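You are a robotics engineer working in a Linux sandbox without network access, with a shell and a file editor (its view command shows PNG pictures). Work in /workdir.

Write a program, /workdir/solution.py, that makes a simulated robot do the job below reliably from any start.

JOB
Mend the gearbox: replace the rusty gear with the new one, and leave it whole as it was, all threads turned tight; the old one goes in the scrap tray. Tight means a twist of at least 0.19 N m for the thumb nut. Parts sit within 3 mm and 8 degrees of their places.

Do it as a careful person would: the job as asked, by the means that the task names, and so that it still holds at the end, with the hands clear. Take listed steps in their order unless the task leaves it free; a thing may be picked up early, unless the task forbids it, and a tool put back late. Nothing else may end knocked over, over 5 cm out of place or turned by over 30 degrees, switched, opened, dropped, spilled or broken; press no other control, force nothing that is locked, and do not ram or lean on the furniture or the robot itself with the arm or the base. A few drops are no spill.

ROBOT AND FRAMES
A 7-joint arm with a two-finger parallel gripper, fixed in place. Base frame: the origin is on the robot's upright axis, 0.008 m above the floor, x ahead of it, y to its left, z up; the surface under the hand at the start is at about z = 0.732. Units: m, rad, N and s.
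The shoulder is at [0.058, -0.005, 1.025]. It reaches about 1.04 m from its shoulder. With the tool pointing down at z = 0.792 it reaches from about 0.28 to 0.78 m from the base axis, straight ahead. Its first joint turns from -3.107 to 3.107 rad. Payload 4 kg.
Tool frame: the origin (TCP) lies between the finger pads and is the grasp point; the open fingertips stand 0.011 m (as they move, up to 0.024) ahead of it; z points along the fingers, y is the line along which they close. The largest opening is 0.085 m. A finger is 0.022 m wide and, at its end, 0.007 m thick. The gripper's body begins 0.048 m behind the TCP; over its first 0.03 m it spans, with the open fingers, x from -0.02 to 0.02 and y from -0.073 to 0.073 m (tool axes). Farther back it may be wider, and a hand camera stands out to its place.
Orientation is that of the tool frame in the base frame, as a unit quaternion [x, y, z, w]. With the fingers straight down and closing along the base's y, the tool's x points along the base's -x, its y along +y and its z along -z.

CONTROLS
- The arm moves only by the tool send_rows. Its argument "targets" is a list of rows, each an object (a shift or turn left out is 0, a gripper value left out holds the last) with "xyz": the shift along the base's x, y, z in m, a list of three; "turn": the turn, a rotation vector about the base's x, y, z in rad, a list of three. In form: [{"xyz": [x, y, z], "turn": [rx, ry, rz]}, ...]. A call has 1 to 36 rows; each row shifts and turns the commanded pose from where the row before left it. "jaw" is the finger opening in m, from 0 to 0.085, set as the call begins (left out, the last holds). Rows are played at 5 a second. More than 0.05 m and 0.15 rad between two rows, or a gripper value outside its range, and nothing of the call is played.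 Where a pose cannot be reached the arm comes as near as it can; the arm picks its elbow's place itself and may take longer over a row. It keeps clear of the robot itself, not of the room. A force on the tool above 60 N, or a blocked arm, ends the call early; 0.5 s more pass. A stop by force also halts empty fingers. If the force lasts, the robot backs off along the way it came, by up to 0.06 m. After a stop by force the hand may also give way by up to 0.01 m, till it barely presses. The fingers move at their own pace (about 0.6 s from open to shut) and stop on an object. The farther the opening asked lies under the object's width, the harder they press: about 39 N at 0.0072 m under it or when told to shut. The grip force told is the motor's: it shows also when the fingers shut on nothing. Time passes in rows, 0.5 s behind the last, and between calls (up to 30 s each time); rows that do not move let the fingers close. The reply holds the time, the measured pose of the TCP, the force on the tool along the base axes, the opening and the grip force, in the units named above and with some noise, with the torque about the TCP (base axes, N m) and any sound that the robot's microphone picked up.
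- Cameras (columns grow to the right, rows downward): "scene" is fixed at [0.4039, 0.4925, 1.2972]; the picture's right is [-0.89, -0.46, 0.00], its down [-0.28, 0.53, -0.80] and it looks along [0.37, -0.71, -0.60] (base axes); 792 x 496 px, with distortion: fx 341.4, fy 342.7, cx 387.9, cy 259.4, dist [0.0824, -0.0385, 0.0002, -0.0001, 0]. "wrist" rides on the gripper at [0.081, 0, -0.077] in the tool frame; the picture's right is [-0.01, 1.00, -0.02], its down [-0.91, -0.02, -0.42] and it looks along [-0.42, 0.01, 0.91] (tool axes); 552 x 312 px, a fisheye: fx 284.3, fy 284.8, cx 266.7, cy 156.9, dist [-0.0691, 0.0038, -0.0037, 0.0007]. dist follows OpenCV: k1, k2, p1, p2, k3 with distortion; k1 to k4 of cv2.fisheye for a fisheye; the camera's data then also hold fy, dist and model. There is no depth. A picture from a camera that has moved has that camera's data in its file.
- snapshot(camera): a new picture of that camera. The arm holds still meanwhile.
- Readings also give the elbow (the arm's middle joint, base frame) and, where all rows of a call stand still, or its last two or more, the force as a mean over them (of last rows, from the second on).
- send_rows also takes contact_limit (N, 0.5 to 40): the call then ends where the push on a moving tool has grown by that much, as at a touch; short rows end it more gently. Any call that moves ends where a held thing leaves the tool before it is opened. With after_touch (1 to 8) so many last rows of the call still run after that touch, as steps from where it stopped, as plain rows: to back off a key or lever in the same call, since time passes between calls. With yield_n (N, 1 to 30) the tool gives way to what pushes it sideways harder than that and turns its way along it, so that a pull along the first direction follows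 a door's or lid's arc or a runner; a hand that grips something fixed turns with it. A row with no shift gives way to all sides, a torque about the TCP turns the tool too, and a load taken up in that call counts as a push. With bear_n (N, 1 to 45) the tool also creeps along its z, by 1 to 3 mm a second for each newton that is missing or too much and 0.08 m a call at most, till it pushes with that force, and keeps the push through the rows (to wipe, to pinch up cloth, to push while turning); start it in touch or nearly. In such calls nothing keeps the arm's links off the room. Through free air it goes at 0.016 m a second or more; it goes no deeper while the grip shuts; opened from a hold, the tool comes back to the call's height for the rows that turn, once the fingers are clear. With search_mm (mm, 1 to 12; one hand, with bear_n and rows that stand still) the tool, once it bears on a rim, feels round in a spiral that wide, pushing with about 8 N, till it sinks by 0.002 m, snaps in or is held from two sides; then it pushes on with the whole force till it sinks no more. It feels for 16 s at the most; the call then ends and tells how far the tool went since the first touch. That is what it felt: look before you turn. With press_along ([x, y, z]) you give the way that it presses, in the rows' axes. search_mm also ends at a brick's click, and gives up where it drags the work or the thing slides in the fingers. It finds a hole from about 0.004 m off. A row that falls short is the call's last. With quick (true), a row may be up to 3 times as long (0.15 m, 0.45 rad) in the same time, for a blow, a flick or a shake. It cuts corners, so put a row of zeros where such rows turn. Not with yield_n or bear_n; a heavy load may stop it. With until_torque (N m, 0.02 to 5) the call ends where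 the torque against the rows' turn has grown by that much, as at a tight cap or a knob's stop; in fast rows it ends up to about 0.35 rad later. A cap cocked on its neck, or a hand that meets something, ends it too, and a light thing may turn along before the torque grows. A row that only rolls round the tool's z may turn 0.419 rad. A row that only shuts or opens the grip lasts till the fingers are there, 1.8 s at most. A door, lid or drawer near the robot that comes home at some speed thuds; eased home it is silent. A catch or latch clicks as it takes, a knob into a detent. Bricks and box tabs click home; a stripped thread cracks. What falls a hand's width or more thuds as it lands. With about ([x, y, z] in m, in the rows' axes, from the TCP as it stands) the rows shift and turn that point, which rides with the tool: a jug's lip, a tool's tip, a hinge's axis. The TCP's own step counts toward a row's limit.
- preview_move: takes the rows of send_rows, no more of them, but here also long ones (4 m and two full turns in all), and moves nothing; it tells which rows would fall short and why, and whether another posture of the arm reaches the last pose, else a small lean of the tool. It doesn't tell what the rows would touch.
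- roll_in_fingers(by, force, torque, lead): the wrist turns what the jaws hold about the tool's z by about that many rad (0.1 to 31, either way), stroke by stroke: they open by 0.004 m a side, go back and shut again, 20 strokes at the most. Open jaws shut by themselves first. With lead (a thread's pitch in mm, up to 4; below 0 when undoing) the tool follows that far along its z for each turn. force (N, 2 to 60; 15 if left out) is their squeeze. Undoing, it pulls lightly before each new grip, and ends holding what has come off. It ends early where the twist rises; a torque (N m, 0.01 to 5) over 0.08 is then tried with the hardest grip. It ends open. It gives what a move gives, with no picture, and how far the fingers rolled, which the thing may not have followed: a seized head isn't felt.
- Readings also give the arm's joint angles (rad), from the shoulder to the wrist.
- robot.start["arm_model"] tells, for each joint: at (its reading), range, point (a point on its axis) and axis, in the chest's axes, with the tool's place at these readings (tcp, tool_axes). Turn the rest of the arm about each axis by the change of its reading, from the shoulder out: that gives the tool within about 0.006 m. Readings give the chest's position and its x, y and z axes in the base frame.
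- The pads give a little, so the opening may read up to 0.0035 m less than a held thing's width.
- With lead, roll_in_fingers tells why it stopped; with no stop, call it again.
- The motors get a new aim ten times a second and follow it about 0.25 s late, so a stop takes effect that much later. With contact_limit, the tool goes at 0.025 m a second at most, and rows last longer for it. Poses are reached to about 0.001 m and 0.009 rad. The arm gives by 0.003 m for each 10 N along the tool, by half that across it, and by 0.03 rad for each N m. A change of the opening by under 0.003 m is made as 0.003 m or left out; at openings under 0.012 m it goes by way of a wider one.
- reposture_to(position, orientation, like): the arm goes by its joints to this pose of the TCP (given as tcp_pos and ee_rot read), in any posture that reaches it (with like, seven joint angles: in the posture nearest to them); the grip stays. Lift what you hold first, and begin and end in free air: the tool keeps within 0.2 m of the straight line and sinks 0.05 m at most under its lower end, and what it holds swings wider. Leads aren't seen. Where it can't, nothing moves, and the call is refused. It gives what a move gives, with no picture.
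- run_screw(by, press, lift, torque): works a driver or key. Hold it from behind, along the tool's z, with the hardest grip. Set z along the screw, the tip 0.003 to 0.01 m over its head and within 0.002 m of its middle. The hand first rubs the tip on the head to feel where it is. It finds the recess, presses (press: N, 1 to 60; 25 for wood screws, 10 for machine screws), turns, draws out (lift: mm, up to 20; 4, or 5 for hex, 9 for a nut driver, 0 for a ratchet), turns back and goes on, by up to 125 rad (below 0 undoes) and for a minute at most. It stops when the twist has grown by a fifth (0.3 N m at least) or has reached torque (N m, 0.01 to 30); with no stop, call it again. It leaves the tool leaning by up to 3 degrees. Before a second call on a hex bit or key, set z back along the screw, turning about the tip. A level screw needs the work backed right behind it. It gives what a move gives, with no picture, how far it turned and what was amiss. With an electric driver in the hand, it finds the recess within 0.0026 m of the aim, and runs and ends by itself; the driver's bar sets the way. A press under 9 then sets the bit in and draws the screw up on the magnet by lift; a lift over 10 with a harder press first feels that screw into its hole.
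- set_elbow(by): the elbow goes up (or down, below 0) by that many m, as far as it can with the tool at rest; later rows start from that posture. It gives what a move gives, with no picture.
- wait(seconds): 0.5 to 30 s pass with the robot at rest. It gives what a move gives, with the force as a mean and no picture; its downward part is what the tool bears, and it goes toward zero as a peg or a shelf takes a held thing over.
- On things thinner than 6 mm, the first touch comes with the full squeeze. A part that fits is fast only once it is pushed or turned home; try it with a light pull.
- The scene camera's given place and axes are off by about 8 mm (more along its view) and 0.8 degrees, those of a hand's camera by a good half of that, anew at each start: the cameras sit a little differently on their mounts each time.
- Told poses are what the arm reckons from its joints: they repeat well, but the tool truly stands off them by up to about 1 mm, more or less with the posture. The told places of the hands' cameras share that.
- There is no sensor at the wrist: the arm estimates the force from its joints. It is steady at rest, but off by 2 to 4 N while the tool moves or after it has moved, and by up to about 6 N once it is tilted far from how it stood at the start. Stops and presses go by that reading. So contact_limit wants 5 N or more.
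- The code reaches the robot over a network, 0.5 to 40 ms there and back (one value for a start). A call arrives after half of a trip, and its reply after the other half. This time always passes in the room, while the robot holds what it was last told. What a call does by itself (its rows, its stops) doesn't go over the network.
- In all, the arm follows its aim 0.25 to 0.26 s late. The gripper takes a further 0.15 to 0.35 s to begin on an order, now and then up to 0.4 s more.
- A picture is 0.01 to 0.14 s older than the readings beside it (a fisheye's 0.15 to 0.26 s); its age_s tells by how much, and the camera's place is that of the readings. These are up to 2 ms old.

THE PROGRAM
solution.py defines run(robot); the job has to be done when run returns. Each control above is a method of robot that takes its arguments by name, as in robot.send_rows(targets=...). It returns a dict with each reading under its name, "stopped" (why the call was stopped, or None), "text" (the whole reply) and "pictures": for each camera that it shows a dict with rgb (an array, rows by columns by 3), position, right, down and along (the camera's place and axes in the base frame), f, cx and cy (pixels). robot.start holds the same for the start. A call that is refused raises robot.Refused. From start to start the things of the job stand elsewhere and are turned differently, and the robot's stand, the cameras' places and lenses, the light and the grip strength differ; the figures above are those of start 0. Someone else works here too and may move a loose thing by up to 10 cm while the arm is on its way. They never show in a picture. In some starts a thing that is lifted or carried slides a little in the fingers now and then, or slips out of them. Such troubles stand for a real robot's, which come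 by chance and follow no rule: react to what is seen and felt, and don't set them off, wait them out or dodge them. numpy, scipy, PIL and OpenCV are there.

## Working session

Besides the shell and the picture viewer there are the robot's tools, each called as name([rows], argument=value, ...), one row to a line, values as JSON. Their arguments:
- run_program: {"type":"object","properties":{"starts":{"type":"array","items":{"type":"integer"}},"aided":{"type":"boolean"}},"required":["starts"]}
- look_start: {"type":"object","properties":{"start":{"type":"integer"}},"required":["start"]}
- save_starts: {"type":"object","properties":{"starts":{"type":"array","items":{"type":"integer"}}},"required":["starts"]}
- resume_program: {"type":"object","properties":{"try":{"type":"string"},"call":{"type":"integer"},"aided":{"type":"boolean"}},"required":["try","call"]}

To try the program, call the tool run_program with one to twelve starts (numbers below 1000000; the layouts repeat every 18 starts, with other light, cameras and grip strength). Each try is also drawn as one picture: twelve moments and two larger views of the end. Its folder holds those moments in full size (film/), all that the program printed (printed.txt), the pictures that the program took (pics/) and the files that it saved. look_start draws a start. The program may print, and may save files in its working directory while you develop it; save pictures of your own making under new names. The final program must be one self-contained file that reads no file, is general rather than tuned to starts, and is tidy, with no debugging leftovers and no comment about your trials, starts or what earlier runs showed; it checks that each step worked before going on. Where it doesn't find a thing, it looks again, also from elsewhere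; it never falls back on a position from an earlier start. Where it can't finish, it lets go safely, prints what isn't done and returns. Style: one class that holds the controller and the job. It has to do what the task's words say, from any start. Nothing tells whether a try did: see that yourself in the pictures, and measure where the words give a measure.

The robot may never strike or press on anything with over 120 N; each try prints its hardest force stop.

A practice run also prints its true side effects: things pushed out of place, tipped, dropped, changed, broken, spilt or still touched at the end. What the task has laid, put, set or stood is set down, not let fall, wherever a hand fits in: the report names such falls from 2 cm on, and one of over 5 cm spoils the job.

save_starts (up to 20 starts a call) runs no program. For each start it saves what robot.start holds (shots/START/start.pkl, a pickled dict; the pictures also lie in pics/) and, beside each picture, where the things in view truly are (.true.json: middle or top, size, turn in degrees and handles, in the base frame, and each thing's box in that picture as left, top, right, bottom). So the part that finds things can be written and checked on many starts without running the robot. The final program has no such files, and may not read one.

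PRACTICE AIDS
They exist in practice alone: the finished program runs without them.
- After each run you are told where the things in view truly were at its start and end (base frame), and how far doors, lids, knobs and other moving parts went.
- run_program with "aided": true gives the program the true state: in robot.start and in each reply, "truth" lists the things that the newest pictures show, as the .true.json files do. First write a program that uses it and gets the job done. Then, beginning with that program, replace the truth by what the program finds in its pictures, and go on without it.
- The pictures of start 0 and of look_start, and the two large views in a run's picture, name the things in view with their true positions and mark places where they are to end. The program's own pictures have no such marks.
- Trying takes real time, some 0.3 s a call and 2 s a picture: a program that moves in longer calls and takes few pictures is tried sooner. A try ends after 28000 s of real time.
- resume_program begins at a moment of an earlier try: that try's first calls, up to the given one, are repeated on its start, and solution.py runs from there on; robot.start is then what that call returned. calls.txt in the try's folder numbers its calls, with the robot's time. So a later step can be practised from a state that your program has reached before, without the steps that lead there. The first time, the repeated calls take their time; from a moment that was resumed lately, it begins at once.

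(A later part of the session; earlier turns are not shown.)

View /workdir/pics/a.png

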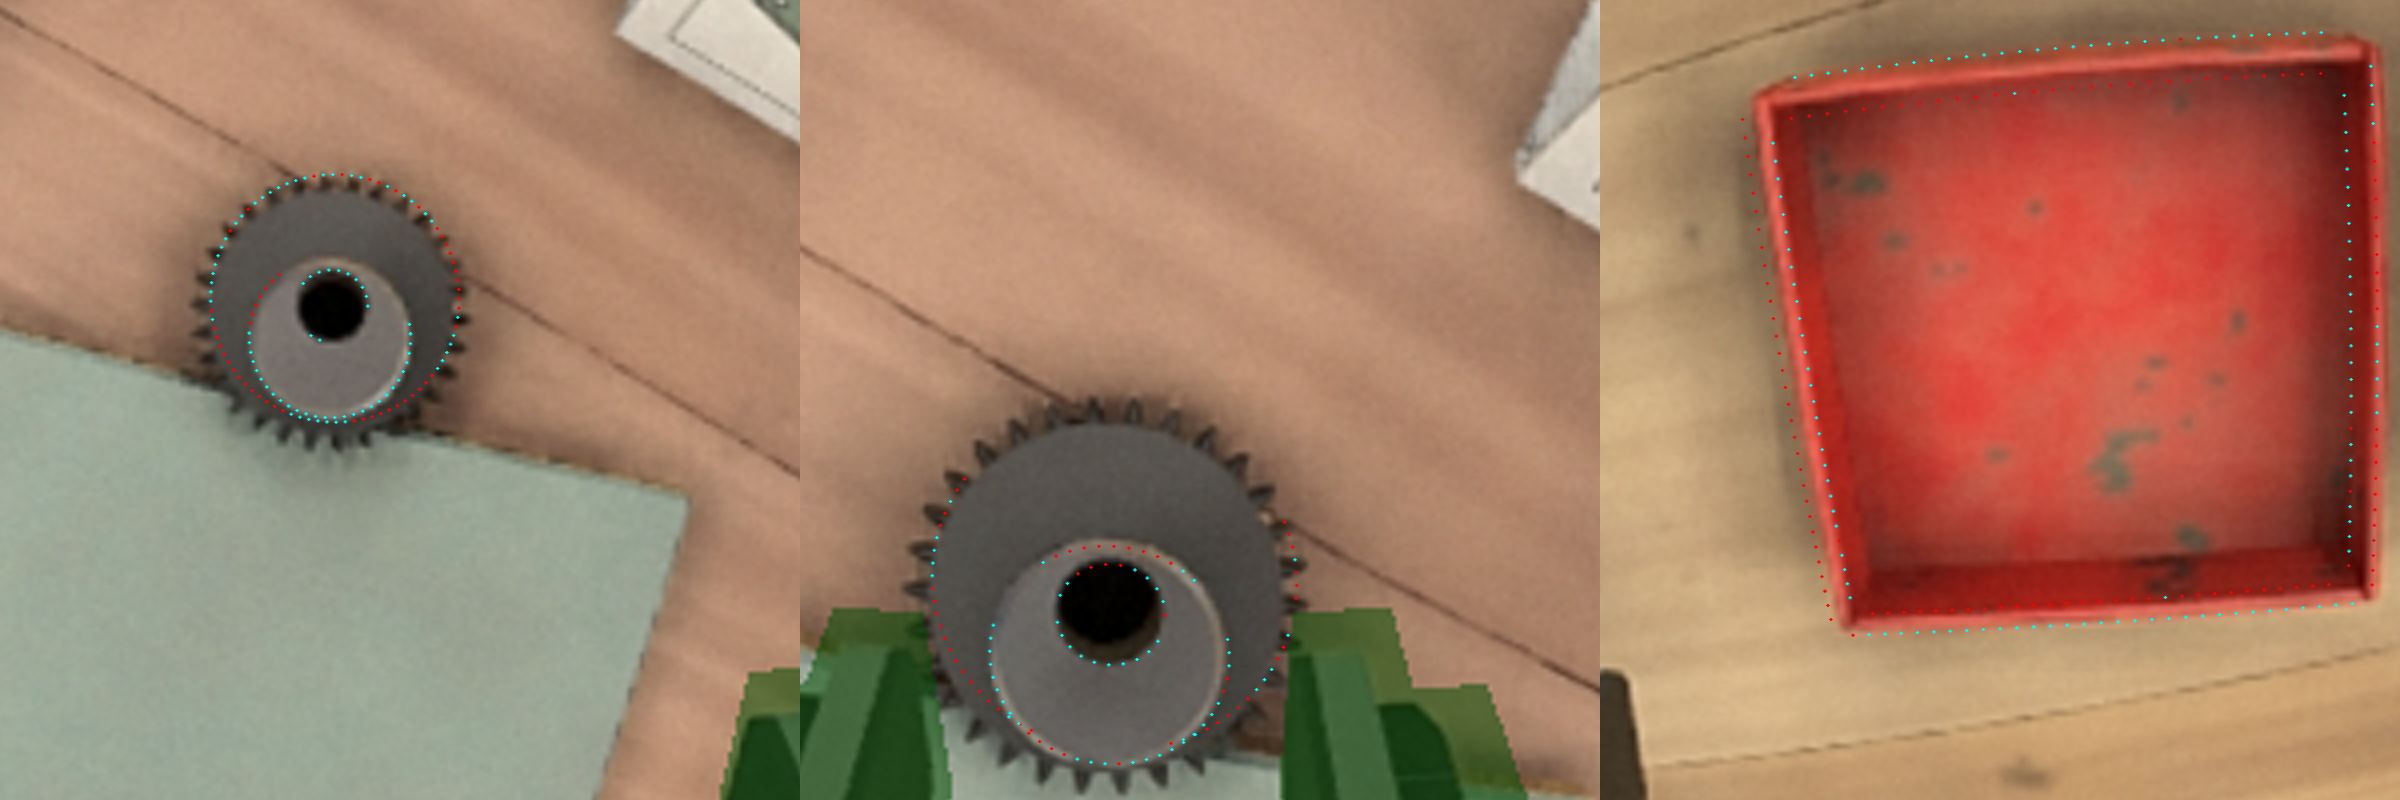

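```bash
cd /workdir && cat src/vision.py
```

```text
"""Mends the gearbox: nuts, cover and rod off, rusty gear to the scrap tray, new gear in, all back on.

Everything is found with the wrist camera, by fitting outline models of the parts to edges in its pictures.
Poses are 4 x 4 matrices. A part's frame has z up and its origin at the part's foot. The hand's frame lies at
the TCP, with z pointing back along the fingers and the camera on its -x side.
"""
import itertools
import math
from types import SimpleNamespace as Record

import cv2
import numpy as np
from scipy.spatial.transform import Rotation

MM = 0.001
UP = np.array([0.0, 0.0, 1.0])


# ---------------------------------------------------------------------------------------------------- poses

def frame(at=(0, 0, 0), yaw=0.0, lean=0.0):
    pose = np.eye(4)
    pose[:3, :3] = Rotation.from_euler('ZY', [yaw, lean]).as_matrix()
    pose[:3, 3] = at
    return pose


def nudge(step):
    """The pose for a shift and a rotation vector, given as six numbers."""
    pose = frame(step[:3])
    pose[:3, :3] = Rotation.from_rotvec(step[3:]).as_matrix()
    return pose


def offset(start, end):
    """The six numbers that nudge one pose into another."""
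    pose = np.linalg.inv(start) @ end
    return np.r_[pose[:3, 3], Rotation.from_matrix(pose[:3, :3]).as_rotvec()]


def raised(pose, by):
    return frame(by * UP) @ pose


def placed(pose, points):
    return points @ pose[:3, :3].T + pose[:3, 3]


def yaw_of(pose):
    return math.atan2(-pose[0, 1], pose[1, 1])


def tilt_of(pose):
    return math.acos(np.clip(pose[2, 2], -1, 1))


def wrap(angle):
    return (angle + math.pi) % (2 * math.pi) - math.pi


def apart(a, b):
    """The horizontal distance between two poses."""
    return math.hypot(*(a[:2, 3] - b[:2, 3]))


# ---------------------------------------------------------------------------------------------------- models

def disc(x, y, radius, low, high, edges='t', hole=False):
    """An upright cylinder, in mm. Its top (t) and bottom (b) edges are matched to pictures where listed."""
    angles = np.linspace(0, 2 * math.pi, max(16, round(3.5 * radius)), endpoint=False)
    out = np.c_[np.cos(angles), np.sin(angles)]
    return Record(rim=([x, y] + radius * out) * MM, out=out, low=low * MM, high=high * MM, edges=edges, hole=hole,
                  covers=lambda p: np.hypot(p[..., 0] - x * MM, p[..., 1] - y * MM) < radius * MM)


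def box(x0, x1, y0, y1, low, high, edges='t', hole=False):
    """An upright box, in mm."""
    corners = np.array([[x0, y0], [x1, y0], [x1, y1], [x0, y1]], float)
    rim, out = [], []
    for a, b in zip(corners, np.roll(corners, -1, axis=0)):
        length = np.linalg.norm(b - a)
        along, margin = (b - a) / length, min(4, length / 4)
        for s in np.linspace(margin, length - margin, max(2, round(length / 3.5))):
            rim.append(a + s * along)
            out.append([along[1], -along[0]])
    middle, half = corners.mean(axis=0) * MM, np.ptp(corners, axis=0) / 2 * MM
    return Record(rim=np.array(rim) * MM, out=np.array(out), low=low * MM, high=high * MM, edges=edges, hole=hole,
                  covers=lambda p: (abs(p[..., 0] - middle[0]) < half[0]) & (abs(p[..., 1] - middle[1]) < half[1]))


def model(solids, base=None, lift=0.0, **facts):
    """A part made of solids (a hole cuts those listed before it), maybe standing at lift on a base part."""
    def fills(points):
        local = points - lift * UP
        filled = np.zeros(points.shape[:-1], bool)
        for s in solids:
            here = s.covers(local) & (local[..., 2] > s.low) & (local[..., 2] <= s.high)
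            filled = filled & ~here if s.hole else filled | here
        return filled | base.fills(points) if base else filled

    rows = [base.outline] if base else []
    for s in solids:
        for edge in s.edges:
            each = np.ones(len(s.rim))
            rows.append(np.c_[s.rim, each * (lift + (s.high if edge == 't' else s.low)), -s.out if s.hole else s.out,
                              0 * each, each * (edge == 't'), each * (s.high - s.low)])
    outline = np.vstack(rows)
    points, out, upward = outline[:, :3], outline[:, 3:6], (2 * outline[:, 6:7] - 1) * UP
    bare = (fills(points - 0.2 * MM * (out + upward)) & ~fills(points + 0.6 * MM * out - 0.2 * MM * upward)
            & ~fills(points + 0.4 * MM * (upward - out)))
    outline = outline[bare]
    return Record(fills=fills, outline=outline, points=outline[:, :3], out=outline[:, 3:6], top=outline[:, 6] > 0,
                  wall=outline[:, 7], along=np.cross(UP, outline[:, 3:6]), **{'tint': None, **facts})


def purple(lab):
    return np.clip((np.minimum(lab[..., 1], lab[..., 1] - 1.5 * lab[..., 2] - 6) - 4) / 10, 0, 1)


def red(lab):
    return np.clip((lab[..., 1] - 0.35 * abs(lab[..., 2] - 15) - 0.2 * lab[..., 0] - 8) / 10, 0, 1)


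def grey(lab):
    return np.clip(1.5 - np.hypot(lab[..., 1], lab[..., 2]) / 12, 0, 1) * np.clip((60 - lab[..., 0]) / 30, 0, 1)


STUDS = ((-40, -50), (40, 50))
COVER_SOLIDS = [box(-79, 69, -40, 40, 0, 3.2, 'tb'), disc(5, 0, 16.8, 3, 16), disc(5, 0, 4.6, 16, 19),
                disc(-57, 0, 12, 3, 8.3, ''), disc(-57, 0, 7.2, -1, 8.3, hole=True),
                *[disc(x, y, 11, 0, 3.2, 'tb') for x, y in STUDS],
                *[disc(x, y, 3.5, -1, 3.2, hole=True) for x, y in STUDS]]

# grip: where the TCP goes on the part; width: what the fingers close on; opening: how far they open for it;
# turns: the yaws to try in a search; room: the free radius that it needs on the table.
OPEN_CASE = model([box(-100, 100, -65, 65, 0, 8, 'tb'), box(-79, 69, -39.7, 39.7, 8, 42.5),
                   box(-75.2, 65.2, -36.3, 36.3, 10, 42.5, hole=True), disc(-57, 0, 5.9, 10, 58.6),
                   disc(-20, 0, 6.5, 10, 39), box(22, 108, -8, 8, 16, 27, ''),
                   *[disc(x, y, 10.5, 8, 42.3) for x, y in STUDS], *[disc(x, y, 2.5, 42, 60.7) for x, y in STUDS]])
SHUT_CASE = model(COVER_SOLIDS, OPEN_CASE, 42.5 * MM, tint=purple, face=45.7 * MM, turns=np.radians(range(0, 360, 4)))
COVER = model(COVER_SOLIDS, tint=purple, face=3.2 * MM, turns=np.radians(range(0, 360, 3)),
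              grip=np.array([5, 0, 30.5]) * MM, width=33.2 * MM, opening=48 * MM, room=0.1)
NUT = model([disc(0, 0, 7, 0, 6, ''), disc(0, 0, 13, 6, 15, 'tb'), disc(0, 0, 3.2, -1, 15, hole=True)],
            turns=[0.0], grip=np.array([0, 0, 27]) * MM, width=25.4 * MM, opening=36 * MM, room=0.055)
ROD = model([disc(0, 0, 20, 0, 8, 'tb'), box(15, 42, -4.5, 4.5, 0, 8), disc(46, 0, 8.6, 0, 8, 'tb'),
             disc(0, 0, 16, -1, 8, hole=True), disc(46, 0, 4.7, -1, 8, hole=True)],
            turns=np.radians(range(0, 360, 4)), grip=np.array([0, 0, 25]) * MM, width=39.6 * MM, opening=44 * MM,
            room=0.075)
GEAR = model([disc(0, 0, 27, 0, 7.5, ''), disc(0, 0, 24.1, 0, 8), disc(6, 0, 15, 8, 17.9),
              disc(0, 0, 6.7, -1, 17.9, hole=True)], tint=grey, face=7 * MM, turns=np.radians(range(0, 360, 15)),
             grip=np.array([6, 0, 33.5]) * MM, width=30.1 * MM, opening=38 * MM, room=0.06)
TRAY = model([box(-55, 55, -55, 55, 0, 25, 'tb'), box(-50, 50, -50, 50, 4, 25, hole=True)], tint=red, face=3 * MM,
             turns=np.radians(range(0, 90, 4)))


def fingertip(opening):
    """How far the fingertips stand ahead of the TCP."""
    return np.interp(opening / MM, [8, 26, 36, 56, 70, 85], [25, 24.4, 23.6, 20.5, 17, 11.5]) * MM


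# ---------------------------------------------------------------------------------------------------- pictures

def make_view(picture, hand, opening):
    """A wrist picture with the told poses of the camera and the hand."""
    eye = frame(picture['position'])
    eye[:3, :3] = Rotation.from_matrix(np.array([picture[k] for k in ('right', 'down', 'along')]).T).as_matrix()
    rgb = np.asarray(picture['rgb'], np.float32) / 255
    lab = cv2.cvtColor(rgb, cv2.COLOR_RGB2Lab)
    return Record(rgb=rgb, lab=lab, eye=eye, hand=hand, opening=opening, dist=np.array(picture['dist']),
                  focal=np.array([picture['f'], picture['fy']]), centre=np.array([picture['cx'], picture['cy']]))


def project(view, mount, points):
    """Fisheye pixels of points. The mount takes the camera's told pose to its true one."""
    eye = view.eye @ mount
    local = (points - eye[:3, 3]) @ eye[:3, :3]
    radial = np.maximum(np.hypot(local[..., 0], local[..., 1]), 1e-9)
    angle = np.arctan2(radial, local[..., 2])
    bent = np.where(angle < 1.3, angle * np.polyval([*view.dist[::-1], 1], angle ** 2), 10)
    return view.centre + view.focal * (bent / radial)[..., None] * local[..., :2]


def sample(image, pixels, how=cv2.INTER_LINEAR):
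    pixels = pixels.astype(np.float32)
    return cv2.remap(image, pixels[..., 0], pixels[..., 1], how)


def clear_pixels(view, mount):
    """1 where the picture shows the room, 0 at its rim and on the fingers."""
    mask = np.zeros(view.lab.shape[:2], np.float32)
    cv2.circle(mask, tuple(view.centre.round().astype(int).tolist()), 275, 1, -1)
    mask[:3] = mask[-3:] = mask[:, :3] = mask[:, -3:] = 0
    half, tip = view.opening / 2 / MM, -fingertip(view.opening) / MM
    for side in (-1, 1):
        for depth, inner, outer, low, high in ((12, -0.5, 9, -1, 38), (12, 6, 16, 12, 45), (19, 8, 55, 40, 60)):
            corners = itertools.product((-depth, depth), (side * (half + inner), side * (half + outer)),
                                        (tip + low, tip + high))
            pixels = project(view, mount, placed(view.hand, np.array(list(corners)) * MM))
            cv2.fillConvexPoly(mask, cv2.convexHull(pixels.round().astype(np.int32)), 0)
    return mask


def grain(lab, blur):
    """Edge direction at each pixel, as a vector of twice its angle that is shorter for faint edges."""
    lab = lab * np.float32([1, 1.5, 1.5])
    gx, gy = cv2.Sobel(lab, -1, 1, 0, scale=1 / 8), cv2.Sobel(lab, -1, 0, 1, scale=1 / 8)
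    xx, yy, xy = (gx * gx).sum(-1), (gy * gy).sum(-1), (gx * gy).sum(-1)
    return cv2.GaussianBlur(np.dstack([xx - yy, 2 * xy]) / (xx + yy + 6)[..., None], (0, 0), blur)


def doubled(direction):
    x, y = direction[..., 0], direction[..., 1]
    return np.stack([x * x - y * y, 2 * x * y], -1) / (x * x + y * y + 1e-30)[..., None]


def level_grid(centre, span, cell):
    steps = np.arange(-round(span / cell), round(span / cell) + 1) * cell
    return np.dstack([*np.meshgrid(steps, steps), np.zeros((len(steps),) * 2)]) + centre


def sweep(part, views, mount, centre, span, cell, turns=None, count=1):
    """The likeliest poses of an upright part with its foot on a level square about the centre."""
    size = np.linalg.norm(part.points[:, :2], axis=1).max() + 0.015
    grid, window = level_grid(centre, span + size, cell), level_grid(np.zeros(3), size, cell)
    middle, masks = len(window) // 2, [clear_pixels(view, mount) for view in views]

    def from_above(height, measure):
        total, weights = 0, 1e-9
        for view, mask in zip(views, masks):
            pixels = project(view, mount, grid + height * UP)
            ray = view.eye[:3, 3] - grid
            weight = cv2.erode(sample(mask, pixels), np.ones((3, 3))) * (ray[..., 2] / (ray ** 2).sum(-1)) ** 4
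            total = total + weight[..., None] * measure(sample(view.lab, pixels))
            weights = weights + weight[..., None]
        return (total / weights).astype(np.float32)

    heights = np.where(part.top, (part.points[:, 2] / 0.003).round(), -1)
    levels = [heights == h for h in np.unique(heights) if h >= 0]
    fields = [from_above(part.points[level, 2].mean(), lambda lab: grain(lab, 0.6)) for level in levels]
    tint = from_above(part.face, lambda lab: part.tint(lab)[..., None])[..., 0] if part.tint else None
    best, best_yaw = np.full(grid.shape[:2], -1.0), np.zeros(grid.shape[:2])
    for yaw in part.turns if turns is None else turns:
        score, turn = 0, frame(yaw=yaw)
        for level, field in zip(levels, fields):
            kernel = np.zeros((*window.shape[:2], 2), np.float32)
            x, y = (placed(turn, part.points[level])[:, :2] / cell).round().astype(int).T + middle
            np.add.at(kernel, (y, x), doubled(placed(turn, part.out[level])) / part.top.sum())
            score = score + sum(cv2.filter2D(field[..., k], -1, kernel[..., k]) for k in (0, 1))
        if part.tint:
            face = part.fills(placed(turn.T, window) + (part.face - 0.2 * MM) * UP).astype(np.float32)
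            fringe = cv2.dilate(face, np.ones((3, 3)), iterations=round(0.012 / cell)) - face
            score = score + 0.5 * cv2.filter2D(tint, -1, face / face.sum() - fringe / fringe.sum())
        best_yaw[score > best] = yaw
        best = np.maximum(best, score)
    best[abs(grid - centre).max(-1) > span] = -1
    found = []
    while len(found) < count and best.max() > 0:
        peak = np.unravel_index(best.argmax(), best.shape)
        found.append(frame(grid[peak], best_yaw[peak]))
        best[np.linalg.norm(grid - grid[peak], axis=-1) < 0.015] = -1
    return found


def visible(part, view, mount, pose, others):
    """Which points of a part's outline a picture shows as edges of their own."""
    points, eye = placed(pose, part.points), (view.eye @ mount)[:3, 3]
    out, distance = part.out @ pose[:3, :3].T, np.linalg.norm(eye - points, axis=1)
    rays = (eye - points) / distance[:, None]
    wall = (out * rays).sum(1) * part.wall / distance * view.focal[0]
    shown = np.where(part.top, (wall < 0.3) | (wall > 4), wall > 0.3)
    shown &= sample(clear_pixels(view, mount), project(view, mount, points)[None])[0] > 0.99
    steps = np.r_[0.8, np.arange(2, 12, 1.5), np.arange(12, 100, 2.5)][:, None] * MM
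    sight = (points + 0.3 * MM * (out + pose[:3, 2]))[:, None] + rays[:, None] * steps
    for body, where in [(part, pose), *others]:
        shown &= ~body.fills(placed(np.linalg.inv(where), sight)).any(1)
    return shown


def image_normals(part, view, mount, pose, shown):
    pixels = project(view, mount, placed(pose, part.points[shown]))
    along = project(view, mount, placed(pose, part.points[shown] + 0.1 * MM * part.along[shown])) - pixels
    along /= np.linalg.norm(along, axis=-1, keepdims=True) + 1e-12
    return pixels, along[:, ::-1] * [1, -1]


def match(part, view, mount, pose, shown, reach):
    """Finds, within reach pixels across each shown outline point, the edge that belongs to it."""
    pixels, normals = image_normals(part, view, mount, pose, shown)
    across = np.arange(-reach - 1.5, reach + 1.6, 0.5)
    line = pixels[:, None] + across[:, None] * normals[:, None]
    profile = sum(sample(view.lab, line + k * normals[:, None, ::-1] * [1, -1], cv2.INTER_CUBIC) for k in (-1, 0, 1))
    slope = np.linalg.norm((profile[:, 4:] - profile[:, :-4]) * [1, 1.5, 1.5], axis=-1) / 6
    before, here, after, across = slope[:, :-2], slope[:, 1:-1], slope[:, 2:], across[3:-3]
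    merit = ((here >= before) & (here > after)) * np.minimum(here, 8 + 0.2 * here) * np.exp(-0.5 * (across / reach) ** 2)
    pick = np.arange(len(pixels)), merit.argmax(1)
    curve = np.minimum(before[pick] - 2 * here[pick] + after[pick], -1e-6)
    strength = np.where(merit[pick] > 0, here[pick], 0)
    miss = np.where(strength > 0, across[pick[1]] + 0.25 * (before[pick] - after[pick]) / curve, 0)
    return Record(view=view, points=part.points[shown], pixels=pixels + miss[:, None] * normals, normals=normals,
                  weights=np.clip(strength / 6, 0, 1) / np.hypot(1, 4 * miss / reach),
                  hits=(strength > 2) & (abs(miss) < 1))


def solve(matches, anchor, spread, pose, mount, mount_spread=None):
    """One least-squares step for a pose, known to the spread about the anchor, and maybe for the mount."""
    def unpack(x):
        return anchor @ nudge(x[:6]), mount if mount_spread is None else nudge(x[6:])

    def misses(x):
        where, camera = unpack(x)
        return np.concatenate([((project(m.view, camera, placed(where, m.points)) - m.pixels) * m.normals).sum(1)
                               * m.weights for m in matches] + [x / spreads])

    x, spreads = offset(anchor, pose), np.array(spread, float)
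    if mount_spread is not None:
        x, spreads = np.r_[x, offset(np.eye(4), mount)], np.r_[spreads, mount_spread]
    now = misses(x)
    slopes = np.array([misses(x + 1e-6 * unit) - now for unit in np.eye(len(x))]).T / 1e-6
    return unpack(x - np.linalg.lstsq(slopes, now, rcond=None)[0])


def fit(part, views, mount, anchor, spread, others=(), reaches=(6, 5, 4, 3, 3, 2, 2), mount_spread=None):
    """Refines a pose on the pictures' edges. Its quality is the share of the outline that lies on edges."""
    pose, hits = anchor, np.zeros(0)
    for k, reach in enumerate(reaches):
        if k % 3 == 0:
            shown = [visible(part, view, mount, pose, others) for view in views]
        matches = [match(part, view, mount, pose, s, reach) for view, s in zip(views, shown) if s.any()]
        if not matches:
            break
        pose, mount = solve(matches, anchor, spread, pose, mount, mount_spread)
        hits = np.concatenate([m.hits for m in matches])
    return Record(pose=pose, mount=mount, quality=hits.sum() / max(len(hits), 30))


def likeliest(part, views, mount, poses, count=1):
    """Those of many poses whose outlines agree best with the pictures' edges."""
    poses, score = np.array(poses), 0
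    points, ahead = (np.einsum('nij,kj->nki', poses[:, :3, :3], p) + poses[:, None, :3, 3]
                     for p in (part.points[part.top], (part.points + 0.1 * MM * part.along)[part.top]))
    for view in views:
        field = grain(view.lab, 1.2) * clear_pixels(view, mount)[..., None]
        pixels = project(view, mount, points)
        score = score - (sample(field, pixels) * doubled(project(view, mount, ahead) - pixels)).sum((1, 2))
    return poses[np.argsort(-score)[:count]]


def spread(level, height, tilt, yaw):
    """How well a pose is known beforehand, from mm and degrees."""
    return np.r_[np.array([level, level, height]) * MM, np.radians([tilt, tilt, yaw])]


MOUNT_SPREAD = np.r_[[4 * MM] * 3, [0.005] * 3]


def calibrate(views, guess):
    """The shut case's pose and the camera's mount, from pictures taken all round the hand's axis."""
    def settle(view, about, heights, flips):
        turns = [yaw_of(about) + flip + math.radians(d) for flip in flips for d in range(-6, 7, 2)]
        fits = [fit(SHUT_CASE, [view], np.eye(4), start, spread(10, 10, 1, 5)) for height in heights
                for start in sweep(SHUT_CASE, [view], np.eye(4), about[:3, 3] + height * UP, 0.04, 0.002, turns)]
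        return max(fits, key=lambda f: f.quality, default=Record(pose=about, quality=0))

    first = settle(views[0], guess, np.arange(-0.032, 0.033, 0.008), (0, math.pi))
    alone = [settle(view, first.pose, (-0.003, 0.003), (0,)) for view in views]
    best = max(alone, key=lambda f: f.quality)
    pose = anchor = frame(best.pose[:3, 3], yaw_of(best.pose))
    mount, loose = np.eye(4), spread(20, 10, 0.01, 10)
    matches = [match(SHUT_CASE, view, mount, f.pose, visible(SHUT_CASE, view, mount, f.pose, ()), 2)
               for view, f in zip(views, alone) if f.quality > 0.8 * best.quality > 0]
    for _ in range(3 if matches else 0):
        pose, mount = solve(matches, anchor, loose, pose, mount, MOUNT_SPREAD)
    return fit(SHUT_CASE, views, mount, pose, loose, mount_spread=MOUNT_SPREAD)


def bare_table(views, mount, centre, span, cell):
    """A level grid about the case, and where on it the pictures show the table's own colour, unbroken."""
    grid = level_grid(centre, span, cell)
    ring = abs(np.linalg.norm(grid - centre, axis=-1) - 0.17) < 0.05
    total, weights = 0, 1e-9
    for view in views:
        pixels = project(view, mount, grid)
        seen = cv2.erode(sample(clear_pixels(view, mount), pixels), np.ones((3, 3))) > 0.99
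        if (seen & ring).sum() < 0.15 * ring.sum():
            continue
        colour = np.log(sample(cv2.GaussianBlur(view.rgb, (0, 0), 2), pixels) + 0.03)
        light = colour.mean(-1, keepdims=True)
        colour = np.dstack([(colour - light) / 0.13, light / 0.6])
        odd = np.linalg.norm(colour - np.median(colour[seen & ring], axis=0), axis=-1)
        odd += np.hypot(*np.gradient(light[..., 0])) / 0.15
        ray = view.eye[:3, 3] - grid
        weight = seen * (ray[..., 2] / (ray ** 2).sum(-1)) ** 4
        total, weights = total + weight * np.minimum(odd, 3), weights + weight
    bare = ((total / weights < 1.3) & (weights > 1e-6)).astype(np.uint8)
    labels = cv2.connectedComponents(cv2.morphologyEx(bare, cv2.MORPH_OPEN, np.ones((3, 3))), connectivity=4)[1]
    return grid, np.isin(labels, np.nonzero(np.bincount(labels[ring]) > 0.1 * ring.sum())[0]) & (labels > 0)
```

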